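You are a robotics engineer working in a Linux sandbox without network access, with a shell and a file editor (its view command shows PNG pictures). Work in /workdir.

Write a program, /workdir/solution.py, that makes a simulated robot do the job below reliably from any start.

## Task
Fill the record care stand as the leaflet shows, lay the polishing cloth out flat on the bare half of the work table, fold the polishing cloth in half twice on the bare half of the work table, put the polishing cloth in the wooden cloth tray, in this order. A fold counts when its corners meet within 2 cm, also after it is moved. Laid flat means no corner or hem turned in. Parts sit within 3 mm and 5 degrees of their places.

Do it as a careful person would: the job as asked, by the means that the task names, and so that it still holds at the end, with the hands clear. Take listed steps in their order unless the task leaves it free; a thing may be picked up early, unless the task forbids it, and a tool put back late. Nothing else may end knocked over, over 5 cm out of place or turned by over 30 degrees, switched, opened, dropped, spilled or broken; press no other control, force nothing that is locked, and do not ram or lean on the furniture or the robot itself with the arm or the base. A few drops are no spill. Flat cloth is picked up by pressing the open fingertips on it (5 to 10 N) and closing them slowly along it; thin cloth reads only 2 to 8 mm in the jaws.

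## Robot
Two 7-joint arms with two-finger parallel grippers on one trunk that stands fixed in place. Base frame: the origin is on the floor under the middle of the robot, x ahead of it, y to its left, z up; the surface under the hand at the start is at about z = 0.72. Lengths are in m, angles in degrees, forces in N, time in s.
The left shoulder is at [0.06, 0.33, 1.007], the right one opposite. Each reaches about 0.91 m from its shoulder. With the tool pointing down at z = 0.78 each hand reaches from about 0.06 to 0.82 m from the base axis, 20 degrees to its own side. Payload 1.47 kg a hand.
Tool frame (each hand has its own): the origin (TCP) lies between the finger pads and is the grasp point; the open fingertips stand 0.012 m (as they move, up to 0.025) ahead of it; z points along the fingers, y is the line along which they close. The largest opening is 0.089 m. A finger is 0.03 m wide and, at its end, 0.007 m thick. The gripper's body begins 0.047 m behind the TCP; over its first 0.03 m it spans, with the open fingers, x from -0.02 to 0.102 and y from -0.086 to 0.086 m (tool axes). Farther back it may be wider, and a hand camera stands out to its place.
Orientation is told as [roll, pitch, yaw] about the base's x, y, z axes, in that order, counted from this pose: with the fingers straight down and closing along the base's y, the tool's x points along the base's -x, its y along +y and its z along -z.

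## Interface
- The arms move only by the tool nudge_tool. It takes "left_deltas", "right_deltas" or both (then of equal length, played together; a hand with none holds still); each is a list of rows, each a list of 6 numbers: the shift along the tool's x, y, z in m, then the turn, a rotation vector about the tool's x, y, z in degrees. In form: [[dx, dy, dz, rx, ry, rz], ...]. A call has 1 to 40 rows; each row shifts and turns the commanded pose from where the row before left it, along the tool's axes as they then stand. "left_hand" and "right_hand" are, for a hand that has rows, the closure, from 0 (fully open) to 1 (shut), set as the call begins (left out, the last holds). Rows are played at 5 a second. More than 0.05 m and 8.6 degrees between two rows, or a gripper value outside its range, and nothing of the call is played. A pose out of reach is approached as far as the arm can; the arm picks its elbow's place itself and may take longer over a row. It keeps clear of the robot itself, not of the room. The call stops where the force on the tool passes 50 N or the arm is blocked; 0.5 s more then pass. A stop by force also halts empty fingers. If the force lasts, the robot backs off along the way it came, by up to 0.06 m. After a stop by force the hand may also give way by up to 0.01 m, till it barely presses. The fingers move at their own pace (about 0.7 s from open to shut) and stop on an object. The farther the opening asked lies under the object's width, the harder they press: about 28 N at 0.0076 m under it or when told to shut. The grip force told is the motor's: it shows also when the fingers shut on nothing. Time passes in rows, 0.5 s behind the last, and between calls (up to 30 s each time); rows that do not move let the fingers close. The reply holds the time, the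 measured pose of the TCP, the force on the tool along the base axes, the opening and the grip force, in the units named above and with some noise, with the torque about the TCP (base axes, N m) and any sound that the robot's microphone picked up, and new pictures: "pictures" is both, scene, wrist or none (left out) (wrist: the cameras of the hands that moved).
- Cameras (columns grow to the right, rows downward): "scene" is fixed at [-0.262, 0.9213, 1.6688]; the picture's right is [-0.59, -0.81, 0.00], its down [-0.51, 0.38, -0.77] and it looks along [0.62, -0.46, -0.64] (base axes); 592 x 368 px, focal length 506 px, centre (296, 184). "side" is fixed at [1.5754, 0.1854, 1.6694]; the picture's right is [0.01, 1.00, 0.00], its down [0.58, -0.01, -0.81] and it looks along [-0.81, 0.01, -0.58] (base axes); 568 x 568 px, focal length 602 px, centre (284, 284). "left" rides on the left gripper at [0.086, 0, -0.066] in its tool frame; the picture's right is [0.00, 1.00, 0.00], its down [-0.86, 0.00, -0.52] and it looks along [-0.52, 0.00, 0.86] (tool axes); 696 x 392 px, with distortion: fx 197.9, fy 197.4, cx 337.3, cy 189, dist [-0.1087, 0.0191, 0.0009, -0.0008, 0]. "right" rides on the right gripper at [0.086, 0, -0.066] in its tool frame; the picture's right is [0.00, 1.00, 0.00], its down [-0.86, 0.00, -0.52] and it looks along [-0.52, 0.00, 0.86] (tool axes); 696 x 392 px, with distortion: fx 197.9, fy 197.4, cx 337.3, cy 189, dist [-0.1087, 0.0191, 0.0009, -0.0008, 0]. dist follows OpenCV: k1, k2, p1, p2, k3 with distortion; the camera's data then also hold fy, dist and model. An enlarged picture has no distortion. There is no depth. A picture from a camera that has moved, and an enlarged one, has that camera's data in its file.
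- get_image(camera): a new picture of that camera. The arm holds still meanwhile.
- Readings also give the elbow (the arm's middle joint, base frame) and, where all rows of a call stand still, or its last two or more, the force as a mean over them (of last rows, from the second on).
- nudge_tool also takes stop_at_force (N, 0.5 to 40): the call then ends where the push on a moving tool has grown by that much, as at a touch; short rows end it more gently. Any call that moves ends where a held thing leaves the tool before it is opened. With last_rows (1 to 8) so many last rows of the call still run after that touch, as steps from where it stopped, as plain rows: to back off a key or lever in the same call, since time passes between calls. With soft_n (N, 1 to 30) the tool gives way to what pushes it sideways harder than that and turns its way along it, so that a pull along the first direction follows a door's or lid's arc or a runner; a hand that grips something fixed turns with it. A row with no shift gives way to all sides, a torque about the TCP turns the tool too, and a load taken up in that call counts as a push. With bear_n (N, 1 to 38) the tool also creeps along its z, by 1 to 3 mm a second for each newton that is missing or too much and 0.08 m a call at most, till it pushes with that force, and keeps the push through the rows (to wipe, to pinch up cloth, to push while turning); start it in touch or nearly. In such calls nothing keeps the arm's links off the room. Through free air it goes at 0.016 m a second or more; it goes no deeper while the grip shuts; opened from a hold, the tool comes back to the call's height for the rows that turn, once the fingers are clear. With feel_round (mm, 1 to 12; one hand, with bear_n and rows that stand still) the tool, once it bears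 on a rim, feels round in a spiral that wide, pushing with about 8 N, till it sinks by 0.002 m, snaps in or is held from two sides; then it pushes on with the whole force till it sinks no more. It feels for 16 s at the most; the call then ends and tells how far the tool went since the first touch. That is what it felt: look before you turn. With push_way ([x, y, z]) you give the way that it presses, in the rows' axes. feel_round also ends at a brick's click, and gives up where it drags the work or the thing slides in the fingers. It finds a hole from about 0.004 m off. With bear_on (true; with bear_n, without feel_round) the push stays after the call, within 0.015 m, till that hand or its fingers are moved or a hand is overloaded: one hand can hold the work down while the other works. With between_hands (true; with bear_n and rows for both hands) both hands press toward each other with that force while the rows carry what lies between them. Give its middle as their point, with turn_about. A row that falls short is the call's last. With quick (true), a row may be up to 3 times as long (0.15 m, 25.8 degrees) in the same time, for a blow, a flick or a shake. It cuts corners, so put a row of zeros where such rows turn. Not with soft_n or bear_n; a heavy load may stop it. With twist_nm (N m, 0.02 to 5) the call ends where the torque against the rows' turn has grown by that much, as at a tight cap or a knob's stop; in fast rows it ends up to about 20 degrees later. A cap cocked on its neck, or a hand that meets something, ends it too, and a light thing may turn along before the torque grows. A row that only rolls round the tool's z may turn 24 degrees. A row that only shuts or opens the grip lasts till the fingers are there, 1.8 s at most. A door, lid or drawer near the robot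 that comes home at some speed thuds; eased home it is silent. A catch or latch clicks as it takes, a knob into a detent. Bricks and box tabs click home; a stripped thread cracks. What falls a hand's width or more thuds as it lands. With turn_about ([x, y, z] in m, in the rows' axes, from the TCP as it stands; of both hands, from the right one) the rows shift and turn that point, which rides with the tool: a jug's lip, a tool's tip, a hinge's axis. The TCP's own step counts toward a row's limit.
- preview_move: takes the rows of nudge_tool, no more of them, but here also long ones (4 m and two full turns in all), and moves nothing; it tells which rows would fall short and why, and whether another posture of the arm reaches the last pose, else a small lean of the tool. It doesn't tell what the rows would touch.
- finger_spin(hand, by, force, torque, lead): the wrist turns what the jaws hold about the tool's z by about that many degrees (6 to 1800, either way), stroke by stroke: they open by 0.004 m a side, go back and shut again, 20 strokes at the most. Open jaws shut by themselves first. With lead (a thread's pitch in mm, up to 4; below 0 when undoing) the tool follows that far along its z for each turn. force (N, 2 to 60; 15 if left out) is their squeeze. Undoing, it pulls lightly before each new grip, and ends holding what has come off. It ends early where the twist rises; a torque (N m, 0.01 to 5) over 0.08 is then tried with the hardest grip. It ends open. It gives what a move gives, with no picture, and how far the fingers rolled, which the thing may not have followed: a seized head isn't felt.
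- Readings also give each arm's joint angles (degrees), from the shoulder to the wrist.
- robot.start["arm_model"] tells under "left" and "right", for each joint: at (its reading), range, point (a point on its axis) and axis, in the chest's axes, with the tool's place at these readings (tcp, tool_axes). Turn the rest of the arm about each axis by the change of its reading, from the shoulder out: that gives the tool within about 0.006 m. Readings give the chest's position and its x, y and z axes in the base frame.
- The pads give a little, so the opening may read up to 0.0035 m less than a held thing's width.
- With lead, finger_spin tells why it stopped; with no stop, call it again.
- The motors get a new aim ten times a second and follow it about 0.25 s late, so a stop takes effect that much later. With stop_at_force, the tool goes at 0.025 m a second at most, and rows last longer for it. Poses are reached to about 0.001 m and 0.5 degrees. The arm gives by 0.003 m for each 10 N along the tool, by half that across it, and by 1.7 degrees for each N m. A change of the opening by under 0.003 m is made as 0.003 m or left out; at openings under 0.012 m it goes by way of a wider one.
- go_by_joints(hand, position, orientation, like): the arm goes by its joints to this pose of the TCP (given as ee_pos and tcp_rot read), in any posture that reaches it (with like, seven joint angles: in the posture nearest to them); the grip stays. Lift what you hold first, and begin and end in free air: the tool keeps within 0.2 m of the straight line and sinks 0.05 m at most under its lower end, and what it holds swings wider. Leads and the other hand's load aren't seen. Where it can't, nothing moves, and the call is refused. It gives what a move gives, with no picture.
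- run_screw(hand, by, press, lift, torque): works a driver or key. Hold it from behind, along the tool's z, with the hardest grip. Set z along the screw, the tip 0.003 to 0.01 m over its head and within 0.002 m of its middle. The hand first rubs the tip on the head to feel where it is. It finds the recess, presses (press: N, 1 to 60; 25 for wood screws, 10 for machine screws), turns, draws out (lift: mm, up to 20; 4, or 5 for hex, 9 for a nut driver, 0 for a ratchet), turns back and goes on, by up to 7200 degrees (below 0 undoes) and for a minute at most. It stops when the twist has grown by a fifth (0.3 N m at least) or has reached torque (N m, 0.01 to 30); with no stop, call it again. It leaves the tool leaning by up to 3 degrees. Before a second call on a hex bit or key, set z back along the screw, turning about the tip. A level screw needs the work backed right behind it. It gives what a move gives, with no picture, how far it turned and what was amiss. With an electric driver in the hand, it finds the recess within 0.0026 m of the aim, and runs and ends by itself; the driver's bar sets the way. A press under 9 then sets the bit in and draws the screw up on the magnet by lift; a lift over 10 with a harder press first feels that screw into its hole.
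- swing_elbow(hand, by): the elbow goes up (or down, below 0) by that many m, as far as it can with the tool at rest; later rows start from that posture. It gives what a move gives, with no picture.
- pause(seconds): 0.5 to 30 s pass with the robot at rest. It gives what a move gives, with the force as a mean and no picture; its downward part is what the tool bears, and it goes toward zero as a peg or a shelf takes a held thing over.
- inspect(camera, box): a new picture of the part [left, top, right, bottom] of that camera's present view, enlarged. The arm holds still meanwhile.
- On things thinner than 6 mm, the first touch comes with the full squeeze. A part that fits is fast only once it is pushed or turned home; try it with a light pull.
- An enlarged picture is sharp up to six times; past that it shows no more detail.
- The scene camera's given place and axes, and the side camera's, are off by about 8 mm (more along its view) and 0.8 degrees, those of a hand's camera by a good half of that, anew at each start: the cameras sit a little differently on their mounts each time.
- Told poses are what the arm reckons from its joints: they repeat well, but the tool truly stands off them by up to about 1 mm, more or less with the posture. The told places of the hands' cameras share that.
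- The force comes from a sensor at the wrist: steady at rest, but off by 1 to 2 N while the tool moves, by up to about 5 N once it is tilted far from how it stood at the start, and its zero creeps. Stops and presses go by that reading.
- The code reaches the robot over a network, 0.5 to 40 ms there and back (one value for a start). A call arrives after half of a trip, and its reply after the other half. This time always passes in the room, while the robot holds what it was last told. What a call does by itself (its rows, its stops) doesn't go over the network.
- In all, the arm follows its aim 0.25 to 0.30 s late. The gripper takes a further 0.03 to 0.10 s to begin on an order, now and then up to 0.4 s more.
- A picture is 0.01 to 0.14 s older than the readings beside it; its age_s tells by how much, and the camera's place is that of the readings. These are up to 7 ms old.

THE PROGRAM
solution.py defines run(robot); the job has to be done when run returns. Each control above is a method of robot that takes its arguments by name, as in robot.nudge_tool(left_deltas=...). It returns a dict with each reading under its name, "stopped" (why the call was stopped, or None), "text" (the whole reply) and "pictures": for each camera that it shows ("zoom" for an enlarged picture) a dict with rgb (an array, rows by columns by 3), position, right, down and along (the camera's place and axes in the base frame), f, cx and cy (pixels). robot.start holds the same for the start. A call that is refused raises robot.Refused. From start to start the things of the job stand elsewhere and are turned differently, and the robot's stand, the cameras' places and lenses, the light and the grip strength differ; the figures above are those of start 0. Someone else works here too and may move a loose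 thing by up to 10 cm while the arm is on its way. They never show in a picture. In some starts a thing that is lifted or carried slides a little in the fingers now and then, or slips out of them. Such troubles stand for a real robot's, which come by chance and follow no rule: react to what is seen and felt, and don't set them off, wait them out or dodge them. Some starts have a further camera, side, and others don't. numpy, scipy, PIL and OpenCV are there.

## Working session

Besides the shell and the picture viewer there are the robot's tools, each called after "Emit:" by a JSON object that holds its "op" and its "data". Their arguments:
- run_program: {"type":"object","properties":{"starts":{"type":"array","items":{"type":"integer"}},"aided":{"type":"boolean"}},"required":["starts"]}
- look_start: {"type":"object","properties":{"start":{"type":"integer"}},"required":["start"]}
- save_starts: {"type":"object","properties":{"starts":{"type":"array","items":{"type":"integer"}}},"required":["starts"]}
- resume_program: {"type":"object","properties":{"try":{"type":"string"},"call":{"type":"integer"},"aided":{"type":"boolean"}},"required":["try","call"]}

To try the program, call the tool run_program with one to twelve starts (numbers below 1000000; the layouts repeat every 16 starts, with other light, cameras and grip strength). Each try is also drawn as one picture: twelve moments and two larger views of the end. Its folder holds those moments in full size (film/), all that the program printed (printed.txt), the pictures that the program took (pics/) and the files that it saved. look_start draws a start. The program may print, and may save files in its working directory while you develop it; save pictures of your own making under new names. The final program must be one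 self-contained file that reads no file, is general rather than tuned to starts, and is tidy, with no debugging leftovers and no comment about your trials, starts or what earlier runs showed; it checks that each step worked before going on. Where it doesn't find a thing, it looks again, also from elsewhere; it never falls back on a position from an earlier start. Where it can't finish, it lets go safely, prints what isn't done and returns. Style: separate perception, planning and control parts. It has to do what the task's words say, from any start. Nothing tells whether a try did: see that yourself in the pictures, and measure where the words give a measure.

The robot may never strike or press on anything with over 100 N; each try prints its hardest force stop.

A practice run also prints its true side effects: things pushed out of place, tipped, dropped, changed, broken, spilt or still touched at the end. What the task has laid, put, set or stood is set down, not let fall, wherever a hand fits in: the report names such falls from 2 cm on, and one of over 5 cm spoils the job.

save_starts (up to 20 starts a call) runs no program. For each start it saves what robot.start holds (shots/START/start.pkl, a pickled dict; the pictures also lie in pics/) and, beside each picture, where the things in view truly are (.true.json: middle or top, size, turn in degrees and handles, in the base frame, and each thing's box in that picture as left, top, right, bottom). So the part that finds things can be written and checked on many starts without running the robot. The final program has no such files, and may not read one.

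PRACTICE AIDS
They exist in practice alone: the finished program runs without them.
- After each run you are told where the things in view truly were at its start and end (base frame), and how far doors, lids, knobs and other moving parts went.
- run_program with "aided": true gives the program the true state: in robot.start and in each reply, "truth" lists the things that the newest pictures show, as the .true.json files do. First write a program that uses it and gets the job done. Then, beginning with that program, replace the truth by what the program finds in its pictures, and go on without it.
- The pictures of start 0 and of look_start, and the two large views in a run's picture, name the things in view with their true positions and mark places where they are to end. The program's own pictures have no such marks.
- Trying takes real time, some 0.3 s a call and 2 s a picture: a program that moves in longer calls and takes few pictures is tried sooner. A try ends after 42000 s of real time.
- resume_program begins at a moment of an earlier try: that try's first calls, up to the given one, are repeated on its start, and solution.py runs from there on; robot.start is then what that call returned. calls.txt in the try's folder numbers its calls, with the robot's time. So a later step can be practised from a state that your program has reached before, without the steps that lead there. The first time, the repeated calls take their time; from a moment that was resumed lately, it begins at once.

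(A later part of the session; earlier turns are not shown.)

```bash
cd /workdir && python f2.py 093 094; echo; python f3.py 093 094; echo; python f5.py 093 094; python pk.py 1.15 6 094
```

```text
093_start13 shear far -3 near -4 offL 0.6 offR -2.1 gapL 4.4 g8 gapR 3.9  LEN 245 => lag vs far-inner: fo 18 ni 6 no 3 dy [0. 6. 6.] z [ 1.  1. 14. 12.] top 19 MEET  21
093_start18 shear far -3 near -3 offL 3.5 offR 1.9 gapL 2.8 g28 gapR 2.4  LEN 245 => lag vs far-inner: fo 19 ni 0 no -1 dy [1. 4. 5.] z [1. 1. 3. 2.] top 19 MEET  20
093_start25 shear far 3 near 5 offL 4.3 offR 1.0 gapL 5.3 g5 gapR 3.5  LEN 233 => lag vs far-inner: fo -2 ni 0 no 6 dy [ -1.   4. -29.] z [1. 1. 4. 2.] top 36 MEET  33
093_start29 shear far -8 near -8 offL 3.2 offR -2.7 gapL 4.1 g9 gapR 3.2  LEN 242 => lag vs far-inner: fo 16 ni 9 no 5 dy [-1. 10. 11.] z [0. 1. 2. 1.] top 18 MEET  16
093_start3 shear far -1 near -1 offL 4.2 offR 0.1 gapL 11.5 g27 gapR 3.2  LEN 240 => lag vs far-inner: fo 17 ni 0 no 0 dy [2. 5. 5.] z [1. 1. 2. 1.] top 16 MEET  17
093_start30 shear far 1 near -1 offL 2.9 offR -0.3 gapL 4.0 g27 gapR 4.4  LEN 242 => lag vs far-inner: fo -1 ni 1 no -1 dy [4. 1. 1.] z [1. 5. 7. 5.] top 13 MEET  7
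093_start32 shear far -9 near -8 offL 2.2 offR 1.3 gapL 3.9 g5 gapR 3.3  LEN 246 => lag vs far-inner: fo 19 ni 14 no 12 dy [-2.  6.  9.] z [1. 1. 3. 3.] top 18 MEET  19
093_start4 shear far 6 near 11 offL 1.2 offR -2.2 gapL 3.3 g12 gapR 4.4  LEN 237 => lag vs far-inner: fo -5 ni -12 no 6 dy [ -1.  -7. -17.] z [1. 1. 4. 4.] top 19 MEET  21
093_start5 shear far -9 near -3 offL 5.9 offR 2.4 gapL 3.7 g5 gapR 3.7  LEN 242 => lag vs far-inner: fo 17 ni 1 no 0 dy [-2. -1.  0.] z [1. 1. 4. 3.] top 16 MEET  18
093_start6 shear far 2 near 4 offL 5.1 offR 1.6 gapL 6.8 g13 gapR 2.7  LEN 235 => lag vs far-inner: fo -2 ni -1 no -1 dy [2. 4. 1.] z [1. 2. 4. 3.] top 11 MEET  4
093_start8 shear far -3 near -7 offL 1.3 offR -2.7 gapL 3.2 g6 gapR 4.1  LEN 260 offL 2.4 offR 2.2 gapL 13.6 g28 gapR 4.1  LEN 235 => lag vs far-inner: fo 19 ni 17 no 32 dy [ 9. 11. 28.] z [ 1.  1.  6. 11.] top 22 MEET  43
094_start39 shear far 3 near 5 offL 5.8 offR 0.3 gapL 3.2 g20 gapR 4.8  LEN 247 => lag vs far-inner: fo 5 ni -19 no -2 dy [ 6. -7. -2.] z [1. 1. 3. 1.] top 17 MEET  27
094_start41 shear far 1 near 3 offL 5.7 offR 0.3 gapL 3.6 g4 gapR 3.6  LEN 246 => lag vs far-inner: fo 2 ni -17 no 0 dy [ 4. -3.  2.] z [1. 2. 6. 4.] top 18 MEET  20
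094_start41 shear far 2 near -1 offL 4.7 offR -1.2 gapL 3.2 g28 gapR 3.6  LEN 235 => lag vs far-inner: fo 0 ni 4 no 17 dy [ -4.  -4. -11.] z [1. 2. 8. 9.] top 25 MEET  21
094_start42 shear far -2 near -6 offL 2.7 offR -3.2 gapL 4.8 g8 gapR 2.4  LEN 241 => lag vs far-inner: fo 1 ni 6 no 1 dy [-3. -5. -3.] z [ 1.  2. 19. 15.] top 19 MEET  18
094_start42 shear far -2 near -2 offL 3.6 offR -0.7 gapL 4.5 g6 gapR 3.6  LEN 232 => lag vs far-inner: fo 1 ni 3 no 3 dy [-3. -1. -1.] z [1. 1. 7. 6.] top 10 MEET  7

093_start13 edge 0.32 cmd L 0.3 R -0.9 end L 1.9 R 2.8 seen-true -1.2 | pinch off outer 2.9 inner -7.1 len outer 229 inner 243 gap 4.4  LEN 245
093_start18 edge 0.42 cmd L -0.3 R 0.5 end L 2.5 R 5.3 seen-true 1.0 | pinch off outer 3.4 inner -3.0 len outer 241 inner 256 gap 2.8  LEN 245
093_start25 edge 0.37 cmd L -0.4 R -1.0 end L 2.7 R 3.2 seen-true 1.6 | pinch off outer -5.8 inner 0.2 len outer 232 inner 240 gap 5.3  LEN 233
093_start29 edge 0.32 cmd L 1.1 R -1.2 end L 3.8 R 2.7 seen-true -0.6 | pinch off outer 10.4 inner -5.1 len outer 228 inner 250 gap 4.1  LEN 242
093_start3 edge 0.47 cmd L -0.3 R -0.3 end L 3.5 R 4.3 seen-true 0.6 | pinch off outer 3.1 inner -2.8 len outer 245 inner 255 gap 11.5  LEN 240
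093_start30 edge 0.32 cmd L 0.3 R 0.4 end L 3.2 R 2.5 seen-true -0.2 | pinch off outer -2.7 inner -2.1 len outer 242 inner 243 gap 4.0  LEN 242
093_start32 edge 0.37 cmd L -0.1 R 0.4 end L 2.2 R 4.4 seen-true 0.1 | pinch off outer 2.9 inner -7.0 len outer 243 inner 255 gap 3.9  LEN 246
093_start4 edge 0.42 cmd L 0.2 R -0.3 end L 3.1 R 4.8 seen-true -1.9 | pinch off outer -8.4 inner 3.4 len outer 220 inner 241 gap 3.3  LEN 237
093_start5 edge 0.32 cmd L -0.1 R 0.1 end L 3.6 R 4.1 seen-true 2.3 | pinch off outer 12.2 inner -2.3 len outer 222 inner 249 gap 3.7  LEN 242
093_start6 edge 0.47 cmd L -0.1 R -0.8 end L 3.4 R 3.2 seen-true 1.7 | pinch off outer -6.0 inner -2.4 len outer 239 inner 242 gap 6.8  LEN 235
093_start8 edge 0.37 cmd L 0.2 R -1.3 end L 3.3 R 3.2 seen-true -1.9 | pinch off outer -1.3 inner -5.3 len outer 243 inner 266 gap 3.2  LEN 260
093_start8 edge 0.37 cmd L 0.1 R -1.3 end L 4.3 R 3.2 seen-true -1.9 | pinch off outer -4.0 inner -3.1 len outer 237 inner 253 gap 13.6  LEN 235
094_start39 edge 0.47 cmd L 2.4 R 0.3 end L 5.9 R 5.5 seen-true -0.2 | pinch off outer -2.6 inner 5.0 len outer 239 inner 252 gap 3.2  LEN 247
094_start41 edge 0.37 cmd L 2.0 R -0.5 end L 5.4 R 4.7 seen-true 0.3 | pinch off outer -2.4 inner 4.2 len outer 241 inner 256 gap 3.6  LEN 246
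094_start41 edge 0.37 cmd L 2.4 R -0.7 end L 5.7 R 3.6 seen-true -1.0 | pinch off outer -10.3 inner -3.8 len outer 223 inner 232 gap 3.2  LEN 235
094_start42 edge 0.37 cmd L 2.4 R -0.7 end L 5.5 R 3.9 seen-true -2.8 | pinch off outer 1.5 inner -3.9 len outer 242 inner 240 gap 4.8  LEN 241
094_start42 edge 0.37 cmd L 1.9 R -0.5 end L 4.2 R 3.6 seen-true -0.6 | pinch off outer 3.3 inner -0.7 len outer 228 inner 234 gap 4.5  LEN 232

093_start13 lift_b [-8.9 yaw 0.5] smooth [-5.6 yaw -0.9] fold_f ord1203 <-3 -5 e[3.2 1.1]> shift <-3 -4 e[ 1.  -1.6]> shift
093_start18 lift_b [-4.6 yaw 1.6] smooth [-5.0 yaw -0.7] fold_f ord1203 <-4 -3 e[3.3 3. ]> shift <-3 -3 e[0.1 1.4]> shift
093_start25 lift_b [-23.5 yaw -1.5] smooth [-21.5 yaw -2.3] wipe [-19.5 yaw -2.2] swing [8.0 yaw -2.0] fold_f ord0132 <4 4 e[2.6 5.3]> shift <4 5 e[ 1.8 -6.4]> straig <4 4 e[-1.   6.4]> shift <3 5 e[ 2.  -2.2]> shift
093_start29 lift_b [-5.0 yaw -0.3] fold_f ord3201 <-8 -8 e[-2.1  3.3]> shift <-8 -8 e[-3.9  0. ]> shift
093_start3 lift_b [1.0 yaw 0.3] fold_f ord3201 <-0 -1 e[1.9 1.2]> shift <-1 -1 e[ 2.7 -3.3]> shift
093_start30 lift_b swing [0.9 yaw -2.5] fold_f ord0132 <1 -2 e[1.4 1.3]> shift <1 -1 e[ 0.7 -0.7]> shift
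093_start32 lift_b [-11.0 yaw -0.1] smooth [-5.5 yaw -0.6] fold_f ord1203 <-11 -8 e[3.1 4.2]> shift <-9 -8 e[1.6 2.9]> shift
093_start4 lift_b [-33.4 yaw -2.6] swing [8.2 yaw -2.6] fold_f ord0132 <6 11 e[1.7 5.4]> shift <6 11 e[0.7 4.2]> shift
093_start5 lift_b [-8.1 yaw -0.5] fold_f ord1203 <-9 -3 e[2.5 3. ]> shift <-9 -3 e[ 0.8 -0.3]> shift
093_start6 lift_b [1.0 yaw 0.3] swing [3.2 yaw -7.2] fold_f ord0132 <4 3 e[ 3.3 -1.2]> shift <2 3 e[ 1.9 -9. ]> straig <3 4 e[-1.2  4.6]> shift <2 4 e[ 1.5 -0. ]> shift
093_start8 lift_b [-10.5 yaw -0.7] fold_f ord1203 <-4 -7 e[1.8 2.1]> shift <-4 -7 e[0.2 0.3]> shift <-3 -7 e[-0.3 -0. ]>
094_start39 lift_b [-13.0 yaw -0.3] smooth [-3.5 yaw -1.1] fold_f ord1203 swing [2.2 yaw -2.8] fold_f ord0132 <3 4 e[3.3 3. ] uneven 0.010> shift <3 5 e[1.9 2.3] uneven 0.013>
094_start41 lift_b [2.6 yaw 1.5] smooth [-2.5 yaw -0.2] fold_f ord1203 swing [4.9 yaw -3.7] fold_f ord0132 <1 2 e[3.2 4.2] uneven 0.010> shift <1 3 e[0.6 3.2] uneven 0.013> lift_b [2.6 yaw 0.8] smooth [0.5 yaw 0.1] fold_f ord0132 <2 -2 e[2.9 3. ] uneven 0.011> shift <2 -1 e[0.8 2.6] uneven 0.013>
094_start42 lift_b [-14.1 yaw -1.0] smooth [-9.0 yaw -0.0] fold_f ord1203 <-2 -8 e[3.3 3. ] uneven 0.010> shift <-2 -6 e[ 2.3 -1. ] uneven 0.010> lift_b smooth swing [24.9 yaw 1.7] [13.0 yaw -0.1] smooth [-0.5 yaw -0.0] fold_f ord1203 <-2 -2 e[2.5 4. ] uneven 0.010> shift <-2 -2 e[ 1.7 -1.5] uneven 0.011> shift shift
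094_start44 lift_b [-7.5 yaw -0.4] smooth [-1.5 yaw -1.2] fold_f ord1203 <-3 -1 e[2.5 3.2] uneven 0.010> shift <-3 0 e[1.7 2. ] uneven 0.013> shift
094_start47 lift_b [3.1 yaw 0.9] smooth [2.5 yaw -0.6] fold_f ord1203 <-1 -2 e[2.5 0.8] uneven 0.010> shift <0 -2 e[ 1.3 -0.2] uneven 0.011> lift_b [9.0 yaw 0.1] smooth [2.5 yaw 0.3] swing [-3.1 yaw -2.8]
094_start48 swing turn lift_b smooth [26.3 yaw -2.5] swing [3.1 yaw 4.5] fold_f ord0132 <4 5 e[2.3 2.9] uneven 0.012> shift <4 5 e[0.5 2. ] uneven 0.018>
094_start50 lift_b [-6.5 yaw 0.2] smooth [-4.5 yaw -0.7] fold_f ord1203 <-4 -5 e[3.3 3. ] uneven 0.010> shift <-4 -4 e[2.  0.4] uneven 0.013> lift_b [8.5 yaw 0.2]
094_start52 lift_b [-11.0 yaw -0.5] fold_f ord1203 swing [8.0 yaw -2.2] swing [-4.6 yaw -2.5] fold_f ord3021 <-5 -4 e[2.9 3. ] uneven 0.009> shift <-5 -4 e[ 0.6 -4.7] uneven 0.018> shift <-5 -4 e[ 1.  -4.1] uneven 0.015> lift_b [-13.9 yaw 4.0]
094_start56 lift_b [-3.5 yaw -0.4] fold_f ord1203 <-3 -3 e[3.3 0.2] uneven 0.011> shift <-3 -3 e[-0.1  1. ] uneven 0.014> lift_b swing [-1.2 yaw -3.4] fold_f ord1203 <-1 -2 e[3.  2.9] uneven 0.010> shift <-1 -2 e[1.5 0.6] uneven 0.011> shift
094_start62 lift_b [-8.5 yaw -0.4] smooth [-5.5 yaw -0.6] fold_f ord1203 <-6 -7 e[1.7 2.9] uneven 0.011> shift <-6 -7 e[-0.7 -3.1] uneven 0.020> shift <-5 -6 e[-0.7 -1.2] uneven 0.019> lift_b [-13.5 yaw 0.1] smooth [-7.1 yaw -2.4] fold_f ord3021 <-5 -5 e[1.6 3. ] uneven 0.015> shift <-5 -4 e[-0.9 -3. ] uneven 0.013> shift
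094_start65 lift_b [-13.6 yaw -0.6] smooth [-10.5 yaw -0.6] fold_f ord1203 <-6 -9 e[3.1 3.8] uneven 0.010> shift <-6 -8 e[ 1.3 -0.5] uneven 0.011> shiftTraceback (most recent call last):
  File "/workdir/f2.py", line 7, in <module>
    s=int(d.split('start')[1]); b=pickle.load(open('cache/bench%d.pkl'%s,'rb')); fr=Pose(b[2],b[3])
                                              ~~~~^^^^^^^^^^^^^^^^^^^^^^^^^^^^
FileNotFoundError: [Errno 2] No such file or directory: 'cache/bench43.pkl'
Traceback (most recent call last):
  File "/workdir/f3.py", line 6, in <module>
    s=int(d.split('start')[1]); b=pickle.load(open('cache/bench%d.pkl'%s,'rb')); fr=Pose(b[2],b[3])
                                              ~~~~^^^^^^^^^^^^^^^^^^^^^^^^^^^^
FileNotFoundError: [Errno 2] No such file or directory: 'cache/bench43.pkl'
```

View /workdir/v/a.png

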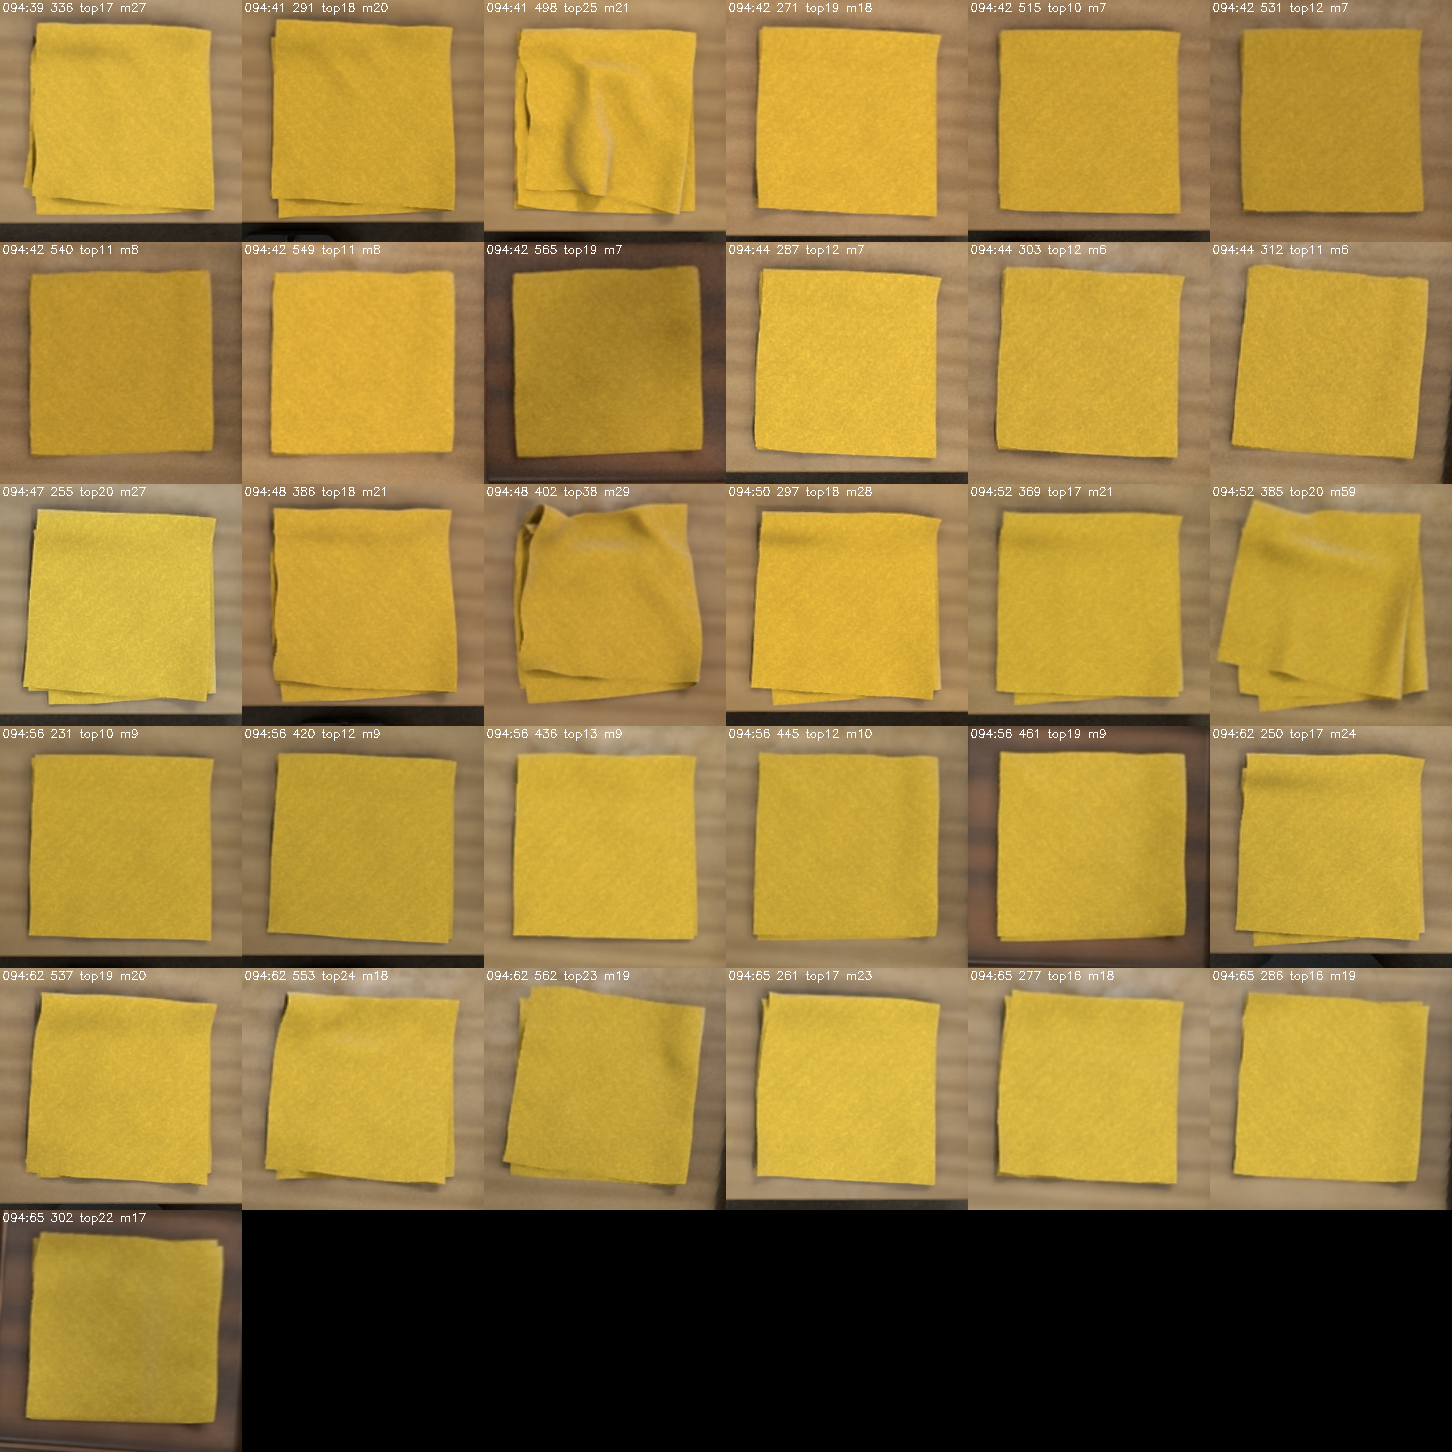

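```bash
cd /workdir && cp cache/bench44.pkl cache/bench43.pkl; python f2.py 094; echo; python f3.py 094; echo; python f2.py 08 090 2>&1 | cut -c1-200
```

```text
094_start39 shear far 3 near 5 offL 5.8 offR 0.3 gapL 3.2 g20 gapR 4.8  LEN 247 => lag vs far-inner: fo 5 ni -19 no -2 dy [ 6. -7. -2.] z [1. 1. 3. 1.] top 17 MEET  27
094_start41 shear far 1 near 3 offL 5.7 offR 0.3 gapL 3.6 g4 gapR 3.6  LEN 246 => lag vs far-inner: fo 2 ni -17 no 0 dy [ 4. -3.  2.] z [1. 2. 6. 4.] top 18 MEET  20
094_start41 shear far 2 near -1 offL 4.7 offR -1.2 gapL 3.2 g28 gapR 3.6  LEN 235 => lag vs far-inner: fo 0 ni 4 no 17 dy [ -4.  -4. -11.] z [1. 2. 8. 9.] top 25 MEET  21
094_start42 shear far -2 near -6 offL 2.7 offR -3.2 gapL 4.8 g8 gapR 2.4  LEN 241 => lag vs far-inner: fo 1 ni 6 no 1 dy [-3. -5. -3.] z [ 1.  2. 19. 15.] top 19 MEET  18
094_start42 shear far -2 near -2 offL 3.6 offR -0.7 gapL 4.5 g6 gapR 3.6  LEN 232 => lag vs far-inner: fo 1 ni 3 no 3 dy [-3. -1. -1.] z [1. 1. 7. 6.] top 10 MEET  7
094_start44 shear far -3 near 0 offL 5.0 offR -1.4 gapL 3.5 g28 gapR 3.3  LEN 244 => lag vs far-inner: fo 0 ni -1 no 2 dy [-5. -2. -1.] z [1. 2. 6. 6.] top 12 MEET  7
094_start47 shear far 0 near -2 offL 6.3 offR 1.9 gapL 12.7 g24 gapR 3.5  LEN 236 => lag vs far-inner: fo 17 ni 12 no 16 dy [12. 18. 22.] z [1. 5. 7. 6.] top 20 MEET  27
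094_start48 shear far 4 near 5 offL 5.0 offR -0.7 gapL 4.0 g4 gapR 2.7  LEN 250 => lag vs far-inner: fo -2 ni -18 no 2 dy [ 0. -6.  1.] z [1. 2. 2. 1.] top 18 MEET  21
094_start50 shear far -4 near -4 offL 4.3 offR -1.6 gapL 13.2 g26 gapR 3.6  LEN 238 => lag vs far-inner: fo 21 ni 19 no 17 dy [11. 20. 19.] z [1. 1. 8. 5.] top 18 MEET  28
094_start52 shear far -5 near -4 offL 5.0 offR -3.5 gapL 12.7 g25 gapR 3.6  LEN 233 => lag vs far-inner: fo 17 ni 15 no 13 dy [12. 15. 16.] z [2. 1. 4. 3.] top 17 MEET  21
094_start56 shear far -3 near -3 offL 4.6 offR -0.0 gapL 4.8 g5 gapR 3.6  LEN 238 => lag vs far-inner: fo 0 ni -1 no -1 dy [-3.  1.  3.] z [1. 2. 7. 5.] top 10 MEET  9
094_start56 shear far -1 near -2 offL 3.7 offR -0.6 gapL 5.2 g4 gapR 4.1  LEN 236 => lag vs far-inner: fo 0 ni 0 no 0 dy [-4.  3.  4.] z [1. 2. 6. 3.] top 12 MEET  9
094_start62 shear far -5 near -6 offL 3.8 offR -1.2 gapL 12.7 g26 gapR 4.3  LEN 236 => lag vs far-inner: fo 19 ni 19 no 15 dy [ 7. 15. 16.] z [1. 1. 4. 3.] top 17 MEET  24
094_start62 shear far -5 near -4 offL 3.0 offR -1.7 gapL 8.1 g8 gapR 4.0  LEN 241 => lag vs far-inner: fo 18 ni 13 no 5 dy [-5. 11. 10.] z [1. 1. 1. 2.] top 19 MEET  20
094_start65 shear far -6 near -8 offL 3.4 offR -4.0 gapL 3.3 g13 gapR 3.6  LEN 240 => lag vs far-inner: fo 17 ni 4 no -1 dy [-3. -3. -3.] z [ 0.  1. 15. 13.] top 17 MEET  23

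094_start39 edge 0.47 cmd L 2.4 R 0.3 end L 5.9 R 5.5 seen-true -0.2 | pinch off outer -2.6 inner 5.0 len outer 239 inner 252 gap 3.2  LEN 247
094_start41 edge 0.37 cmd L 2.0 R -0.5 end L 5.4 R 4.7 seen-true 0.3 | pinch off outer -2.4 inner 4.2 len outer 241 inner 256 gap 3.6  LEN 246
094_start41 edge 0.37 cmd L 2.4 R -0.7 end L 5.7 R 3.6 seen-true -1.0 | pinch off outer -10.3 inner -3.8 len outer 223 inner 232 gap 3.2  LEN 235
094_start42 edge 0.37 cmd L 2.4 R -0.7 end L 5.5 R 3.9 seen-true -2.8 | pinch off outer 1.5 inner -3.9 len outer 242 inner 240 gap 4.8  LEN 241
094_start42 edge 0.37 cmd L 1.9 R -0.5 end L 4.2 R 3.6 seen-true -0.6 | pinch off outer 3.3 inner -0.7 len outer 228 inner 234 gap 4.5  LEN 232
094_start44 edge 0.47 cmd L 2.0 R -0.6 end L 5.4 R 4.7 seen-true -0.4 | pinch off outer 0.5 inner -0.9 len outer 240 inner 247 gap 3.5  LEN 244
094_start47 edge 0.47 cmd L 2.0 R 0.3 end L 5.2 R 6.4 seen-true 1.1 | pinch off outer 3.7 inner -1.3 len outer 242 inner 250 gap 12.7  LEN 236
094_start48 edge 0.37 cmd L 2.4 R -0.9 end L 5.3 R 3.6 seen-true -0.3 | pinch off outer -2.0 inner 5.6 len outer 240 inner 253 gap 4.0  LEN 250
094_start50 edge 0.42 cmd L 2.4 R -0.2 end L 5.5 R 4.8 seen-true -1.2 | pinch off outer 2.2 inner -5.7 len outer 242 inner 254 gap 13.2  LEN 238
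094_start52 edge 0.42 cmd L 3.6 R -2.3 end L 6.2 R 3.3 seen-true -1.2 | pinch off outer 4.6 inner -2.7 len outer 239 inner 252 gap 12.7  LEN 233
094_start56 edge 0.37 cmd L 1.4 R -0.1 end L 4.3 R 4.4 seen-true 0.4 | pinch off outer 3.5 inner 1.1 len outer 241 inner 246 gap 4.8  LEN 238
094_start56 edge 0.37 cmd L 1.8 R -0.3 end L 4.3 R 4.4 seen-true -0.7 | pinch off outer 2.3 inner 0.3 len outer 242 inner 244 gap 5.2  LEN 236
094_start62 edge 0.32 cmd L 2.4 R -0.5 end L 5.2 R 4.1 seen-true -1.4 | pinch off outer 3.0 inner -6.9 len outer 238 inner 250 gap 12.7  LEN 236
094_start62 edge 0.32 cmd L 1.8 R -0.1 end L 4.1 R 2.7 seen-true -1.0 | pinch off outer 4.6 inner -3.8 len outer 243 inner 254 gap 8.1  LEN 241
094_start65 edge 0.47 cmd L 3.2 R -1.0 end L 6.9 R 2.9 seen-true -3.6 | pinch off outer 1.8 inner -9.8 len outer 226 inner 239 gap 3.3  LEN 240

083_start25 shear far -3 near -1 offL 5.7 offR 2.2 gapL 12.3 g20 gapR 2.4  => lag vs far-inner: fo 45 ni -14 no 26 dy [ 36. -53.  30.] z [  1.   4.   1. -10.] top 23 MEET  107
083_start29 shear far -5 near -3 offL 5.2 offR 3.4 gapL 11.6 g28 gapR 2.7  => lag vs far-inner: fo 55 ni -9 no 41 dy [92. -1. 99.] z [  1. -28.   1. -15.] top 24 MEET  115
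083_start3 shear far -3 near -2 offL 4.9 offR 1.4 gapL 2.9 g28 gapR 2.9  => lag vs far-inner: fo 18 ni -2 no 14 dy [ 9. -1. 15.] z [1. 1. 2. 6.] top 28 MEET  23
083_start30 shear far -2 near -1 offL 2.5 offR 3.0 gapL 3.6 g4 gapR 3.2  => lag vs far-inner: fo 18 ni 3 no 17 dy [ 5.  5. 20.] z [1. 1. 1. 8.] top 24 MEET  26
083_start32 shear far -1 near -1 offL 7.8 offR 4.6 gapL 3.6 g27 gapR 3.9  => lag vs far-inner: fo -1 ni -4 no -4 dy [-2.  5.  7.] z [1. 2. 7. 6.] top 11 MEET  11
085_start1 shear far 5 near 3 offL 6.3 offR 0.2 gapL 11.2 g26 gapR 4.0  offL 7.5 offR 4.2 gapL 9.6 g28 gapR 4.0  => lag vs far-inner: fo 2 ni -291 no -284 dy [  2. -12.  -6.] z [7. 5. 1. 1.] top 30 ME
085_start13 shear far -4 near -6 offL 4.5 offR -2.7 gapL 5.3 g4 gapR 3.9  => lag vs far-inner: fo -2 ni 5 no 0 dy [-6. -7. -1.] z [ 1.  1. 13.  9.] top 13 MEET  13
085_start25 shear far -6 near -6 offL 6.2 offR 0.6 gapL 6.8 g6 gapR 2.9  => lag vs far-inner: fo 18 ni 3 no 2 dy [ 0. -6.  1.] z [ 1.  1. 12. 10.] top 17 MEET  19
085_start27 shear far 5 near 5 offL 6.1 offR 1.8 gapL 3.2 g8 gapR 3.5  => lag vs far-inner: fo 16 ni -2 no 16 dy [12.  3. 11.] z [1. 1. 3. 7.] top 27 MEET  21
085_start32 shear far -1 near -3 offL 6.7 offR 3.7 gapL 3.9 g27 gapR 2.7  => lag vs far-inner: fo -1 ni -1 no -3 dy [1. 5. 8.] z [ 1.  2. 12. 10.] top 13 MEET  13
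086_start32 shear far -8 near -6 offL 7.6 offR 1.5 gapL 3.9 g10 gapR 2.4  LEN 243 => lag vs far-inner: fo 19 ni 2 no 1 dy [ 3. -1.  4.] z [1. 1. 9. 7.] top 18 MEET  20
086_start7 shear far -4 near -5 offL 7.0 offR 0.5 gapL 3.3 g15 gapR 4.4  LEN 244 => lag vs far-inner: fo 34 ni 4 no 1 dy [1. 2. 4.] z [1. 1. 5. 4.] top 35 MEET  34
087_start18 shear far -7 near -2 offL 7.0 offR 0.9 gapL 12.0 g27 gapR 4.0  LEN 249 => lag vs far-inner: fo -12 ni -310 no -313 dy [ 5. -1. -2.] z [1. 1. 1. 1.] top 28 MEET  313
087_start29 shear far -7 near -5 offL 7.1 offR 0.9 gapL 2.7 g28 gapR 2.4  LEN 249 => lag vs far-inner: fo -9 ni -306 no -311 dy [-4.  0. -3.] z [3. 1. 5. 4.] top 30 MEET  311
087_start32 shear far -2 near -3 offL 8.4 offR -0.1 gapL 2.7 g12 gapR 3.6  LEN 259 => lag vs far-inner: fo -5 ni -305 no -302 dy [ 2. -3.  2.] z [ 1.  1. 13.  4.] top 29 MEET  305
090_start1 shear far -8 near -9 offL 8.0 offR 0.3 gapL 12.0 g26 gapR 4.0  LEN 234 => lag vs far-inner: fo -7 ni -301 no -307 dy [  3. -14. -13.] z [1. 1. 7. 6.] top 30 MEET  307
090_start18 shear far -9 near -2 offL 7.8 offR 1.8 gapL 7.2 g25 gapR 4.0  LEN 232 => lag vs far-inner: fo -17 ni -301 no -302 dy [  2. -13. -12.] z [13.  1.  2.  1.] top 29 MEET  302
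090_start25 shear far -5 near -4 offL 7.7 offR 1.9 gapL 8.4 g8 gapR 3.5  LEN 235 => lag vs far-inner: fo -6 ni -306 no -307 dy [ -1. -16. -16.] z [2. 1. 7. 1.] top 30 MEET  307
090_start27 shear far -3 near -2 offL 10.6 offR 3.0 gapL 8.0 g10 gapR 3.2  LEN 235 => lag vs far-inner: fo -8 ni -301 no -302 dy [  2. -16. -15.] z [3. 1. 4. 3.] top 29 MEET  302
090_start29 shear far -5 near 0 offL 4.9 offR -0.3 gapL 4.1 g28 gapR 3.2  LEN 244 => lag vs far-inner: fo 16 ni 0 no 2 dy [ 0. -3. -2.] z [ 1.  1. 16.  2.] top 16 MEET  21
090_start30 shear far -5 near -1 offL 5.4 offR 0.5 gapL 6.5 g21 gapR 3.6  LEN 238 => lag vs far-inner: fo 18 ni 1 no 1 dy [-1. -5. -1.] z [ 1.  1. 11.  7.] top 18 MEET  20
090_start4 shear far -6 near -5 offL 7.6 offR -0.4 gapL 8.5 g7 gapR 3.7  LEN 233 => lag vs far-inner: fo -8 ni -302 no -305 dy [  1. -12. -13.] z [6. 6. 5. 1.] top 29 MEET  305
090_start7 shear far -2 near -2 offL 8.9 offR 1.6 gapL 3.5 g28 gapR 4.4  LEN 235 => lag vs far-inner: fo -10 ni -311 no -311 dy [ 3. -6. -4.] z [2. 1. 4. 3.] top 29 MEET  311
090_start8 shear far -6 near -8 offL 4.6 offR -2.9 gapL 9.7 g28 gapR 2.4  LEN 230 => lag vs far-inner: fo -5 ni -294 no -301 dy [-2. -2. -2.] z [2. 1. 9. 7.] top 32 MEET  301
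```

```bash
cd /workdir && ls runs/094_start47/s*pinched* runs/094_start44/s*pinched*; python - <<'EOF'
import glob,cv2,numpy as np
ims=[]
for f in sorted(glob.glob('runs/094*/s*_pinched_left.png')):
    i=cv2.imread(f); i=cv2.resize(i,(360,int(360*i.shape[0]/i.shape[1])),interpolation=cv2.INTER_AREA); i=cv2.resize(i,(360,260)); cv2.putText(i,f[5:-17],(3,12),0,.45,(255,255,255),1); ims.append(i)
ims+=[0*ims[0]]*(-len(ims)%4)
cv2.imwrite('v/a.png',np.vstack([np.hstack(ims[i:i+4]) for i in range(0,len(ims),4)]))
EOF
```

```text
runs/094_start44/s279_pinched_left.png
runs/094_start47/s247_pinched_left.png
```

View /workdir/v/a.png

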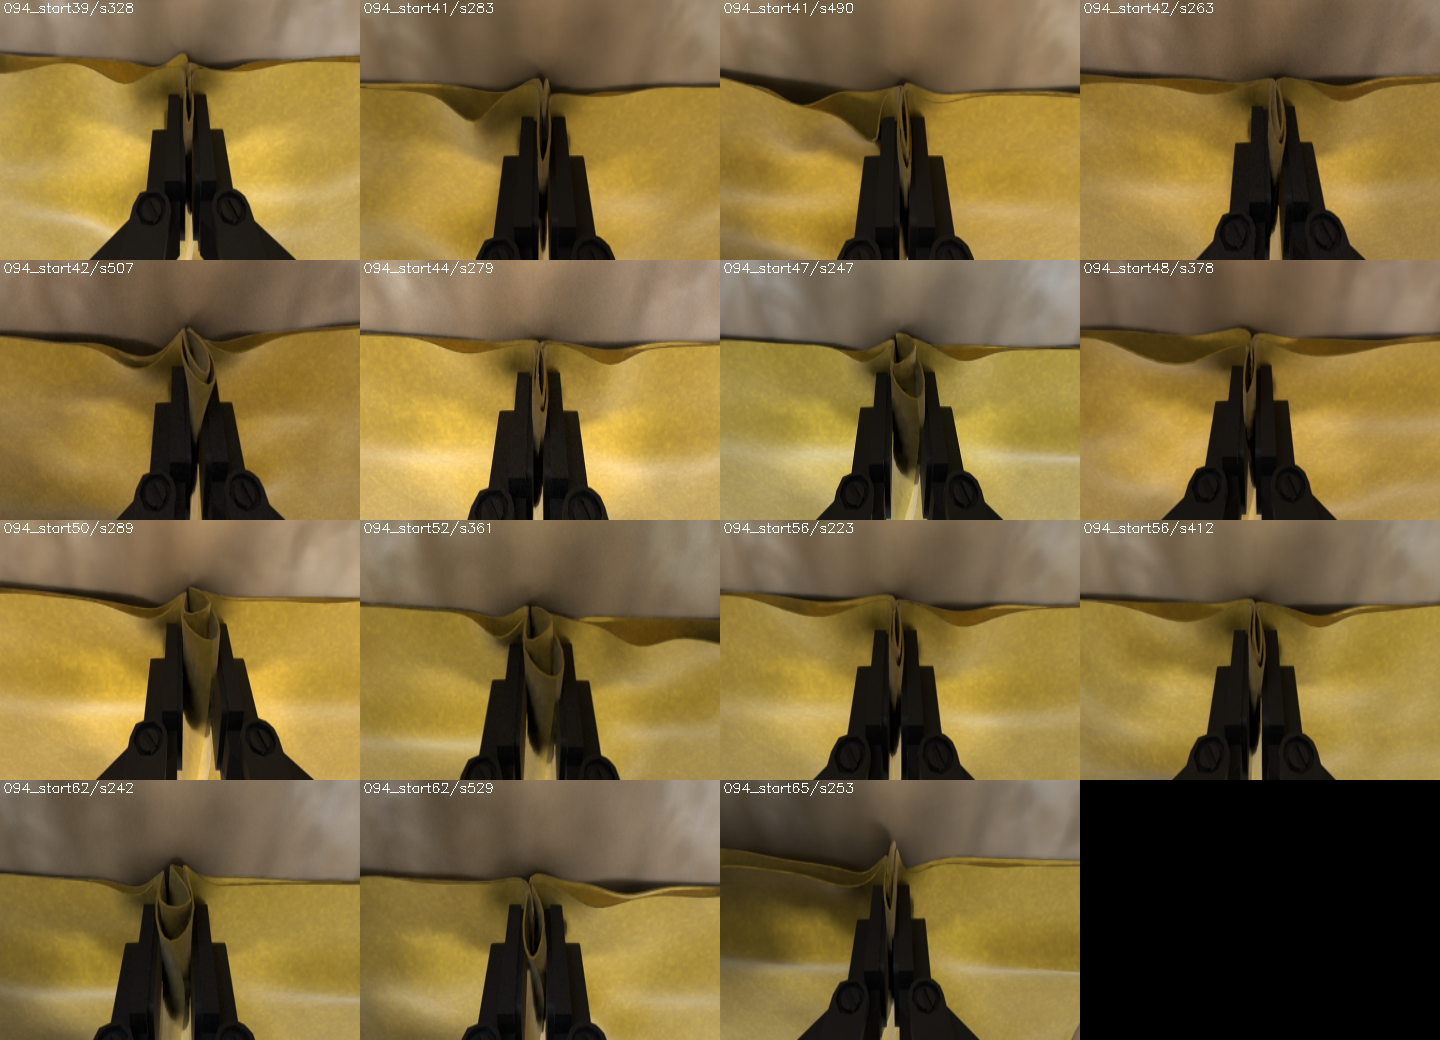

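```bash
cd /workdir && python - <<'EOF'
import glob,cv2,numpy as np
ims=[]
for a in ['47/s247','50/s289','52/s361','62/s242','62/s529','44/s279','56/s223','56/s412','42/s507','41/s283','48/s378','65/s253']:
    i=cv2.imread('runs/094_start%s_pinched_left.png'%a); h,w=i.shape[:2]; i=i[int(h*.15):int(h*.8),int(w*.33):int(w*.7)]
    i=np.clip((i/255.)**0.6*255,0,255).astype(np.uint8); i=cv2.resize(i,(360,450),interpolation=cv2.INTER_CUBIC); cv2.putText(i,a,(3,12),0,.45,(255,255,255),1); ims.append(i)
print(h,w)
cv2.imwrite('v/a.png',np.vstack([np.hstack(ims[i:i+4]) for i in range(0,len(ims),4)]))
EOF
```

```text
390 696
```

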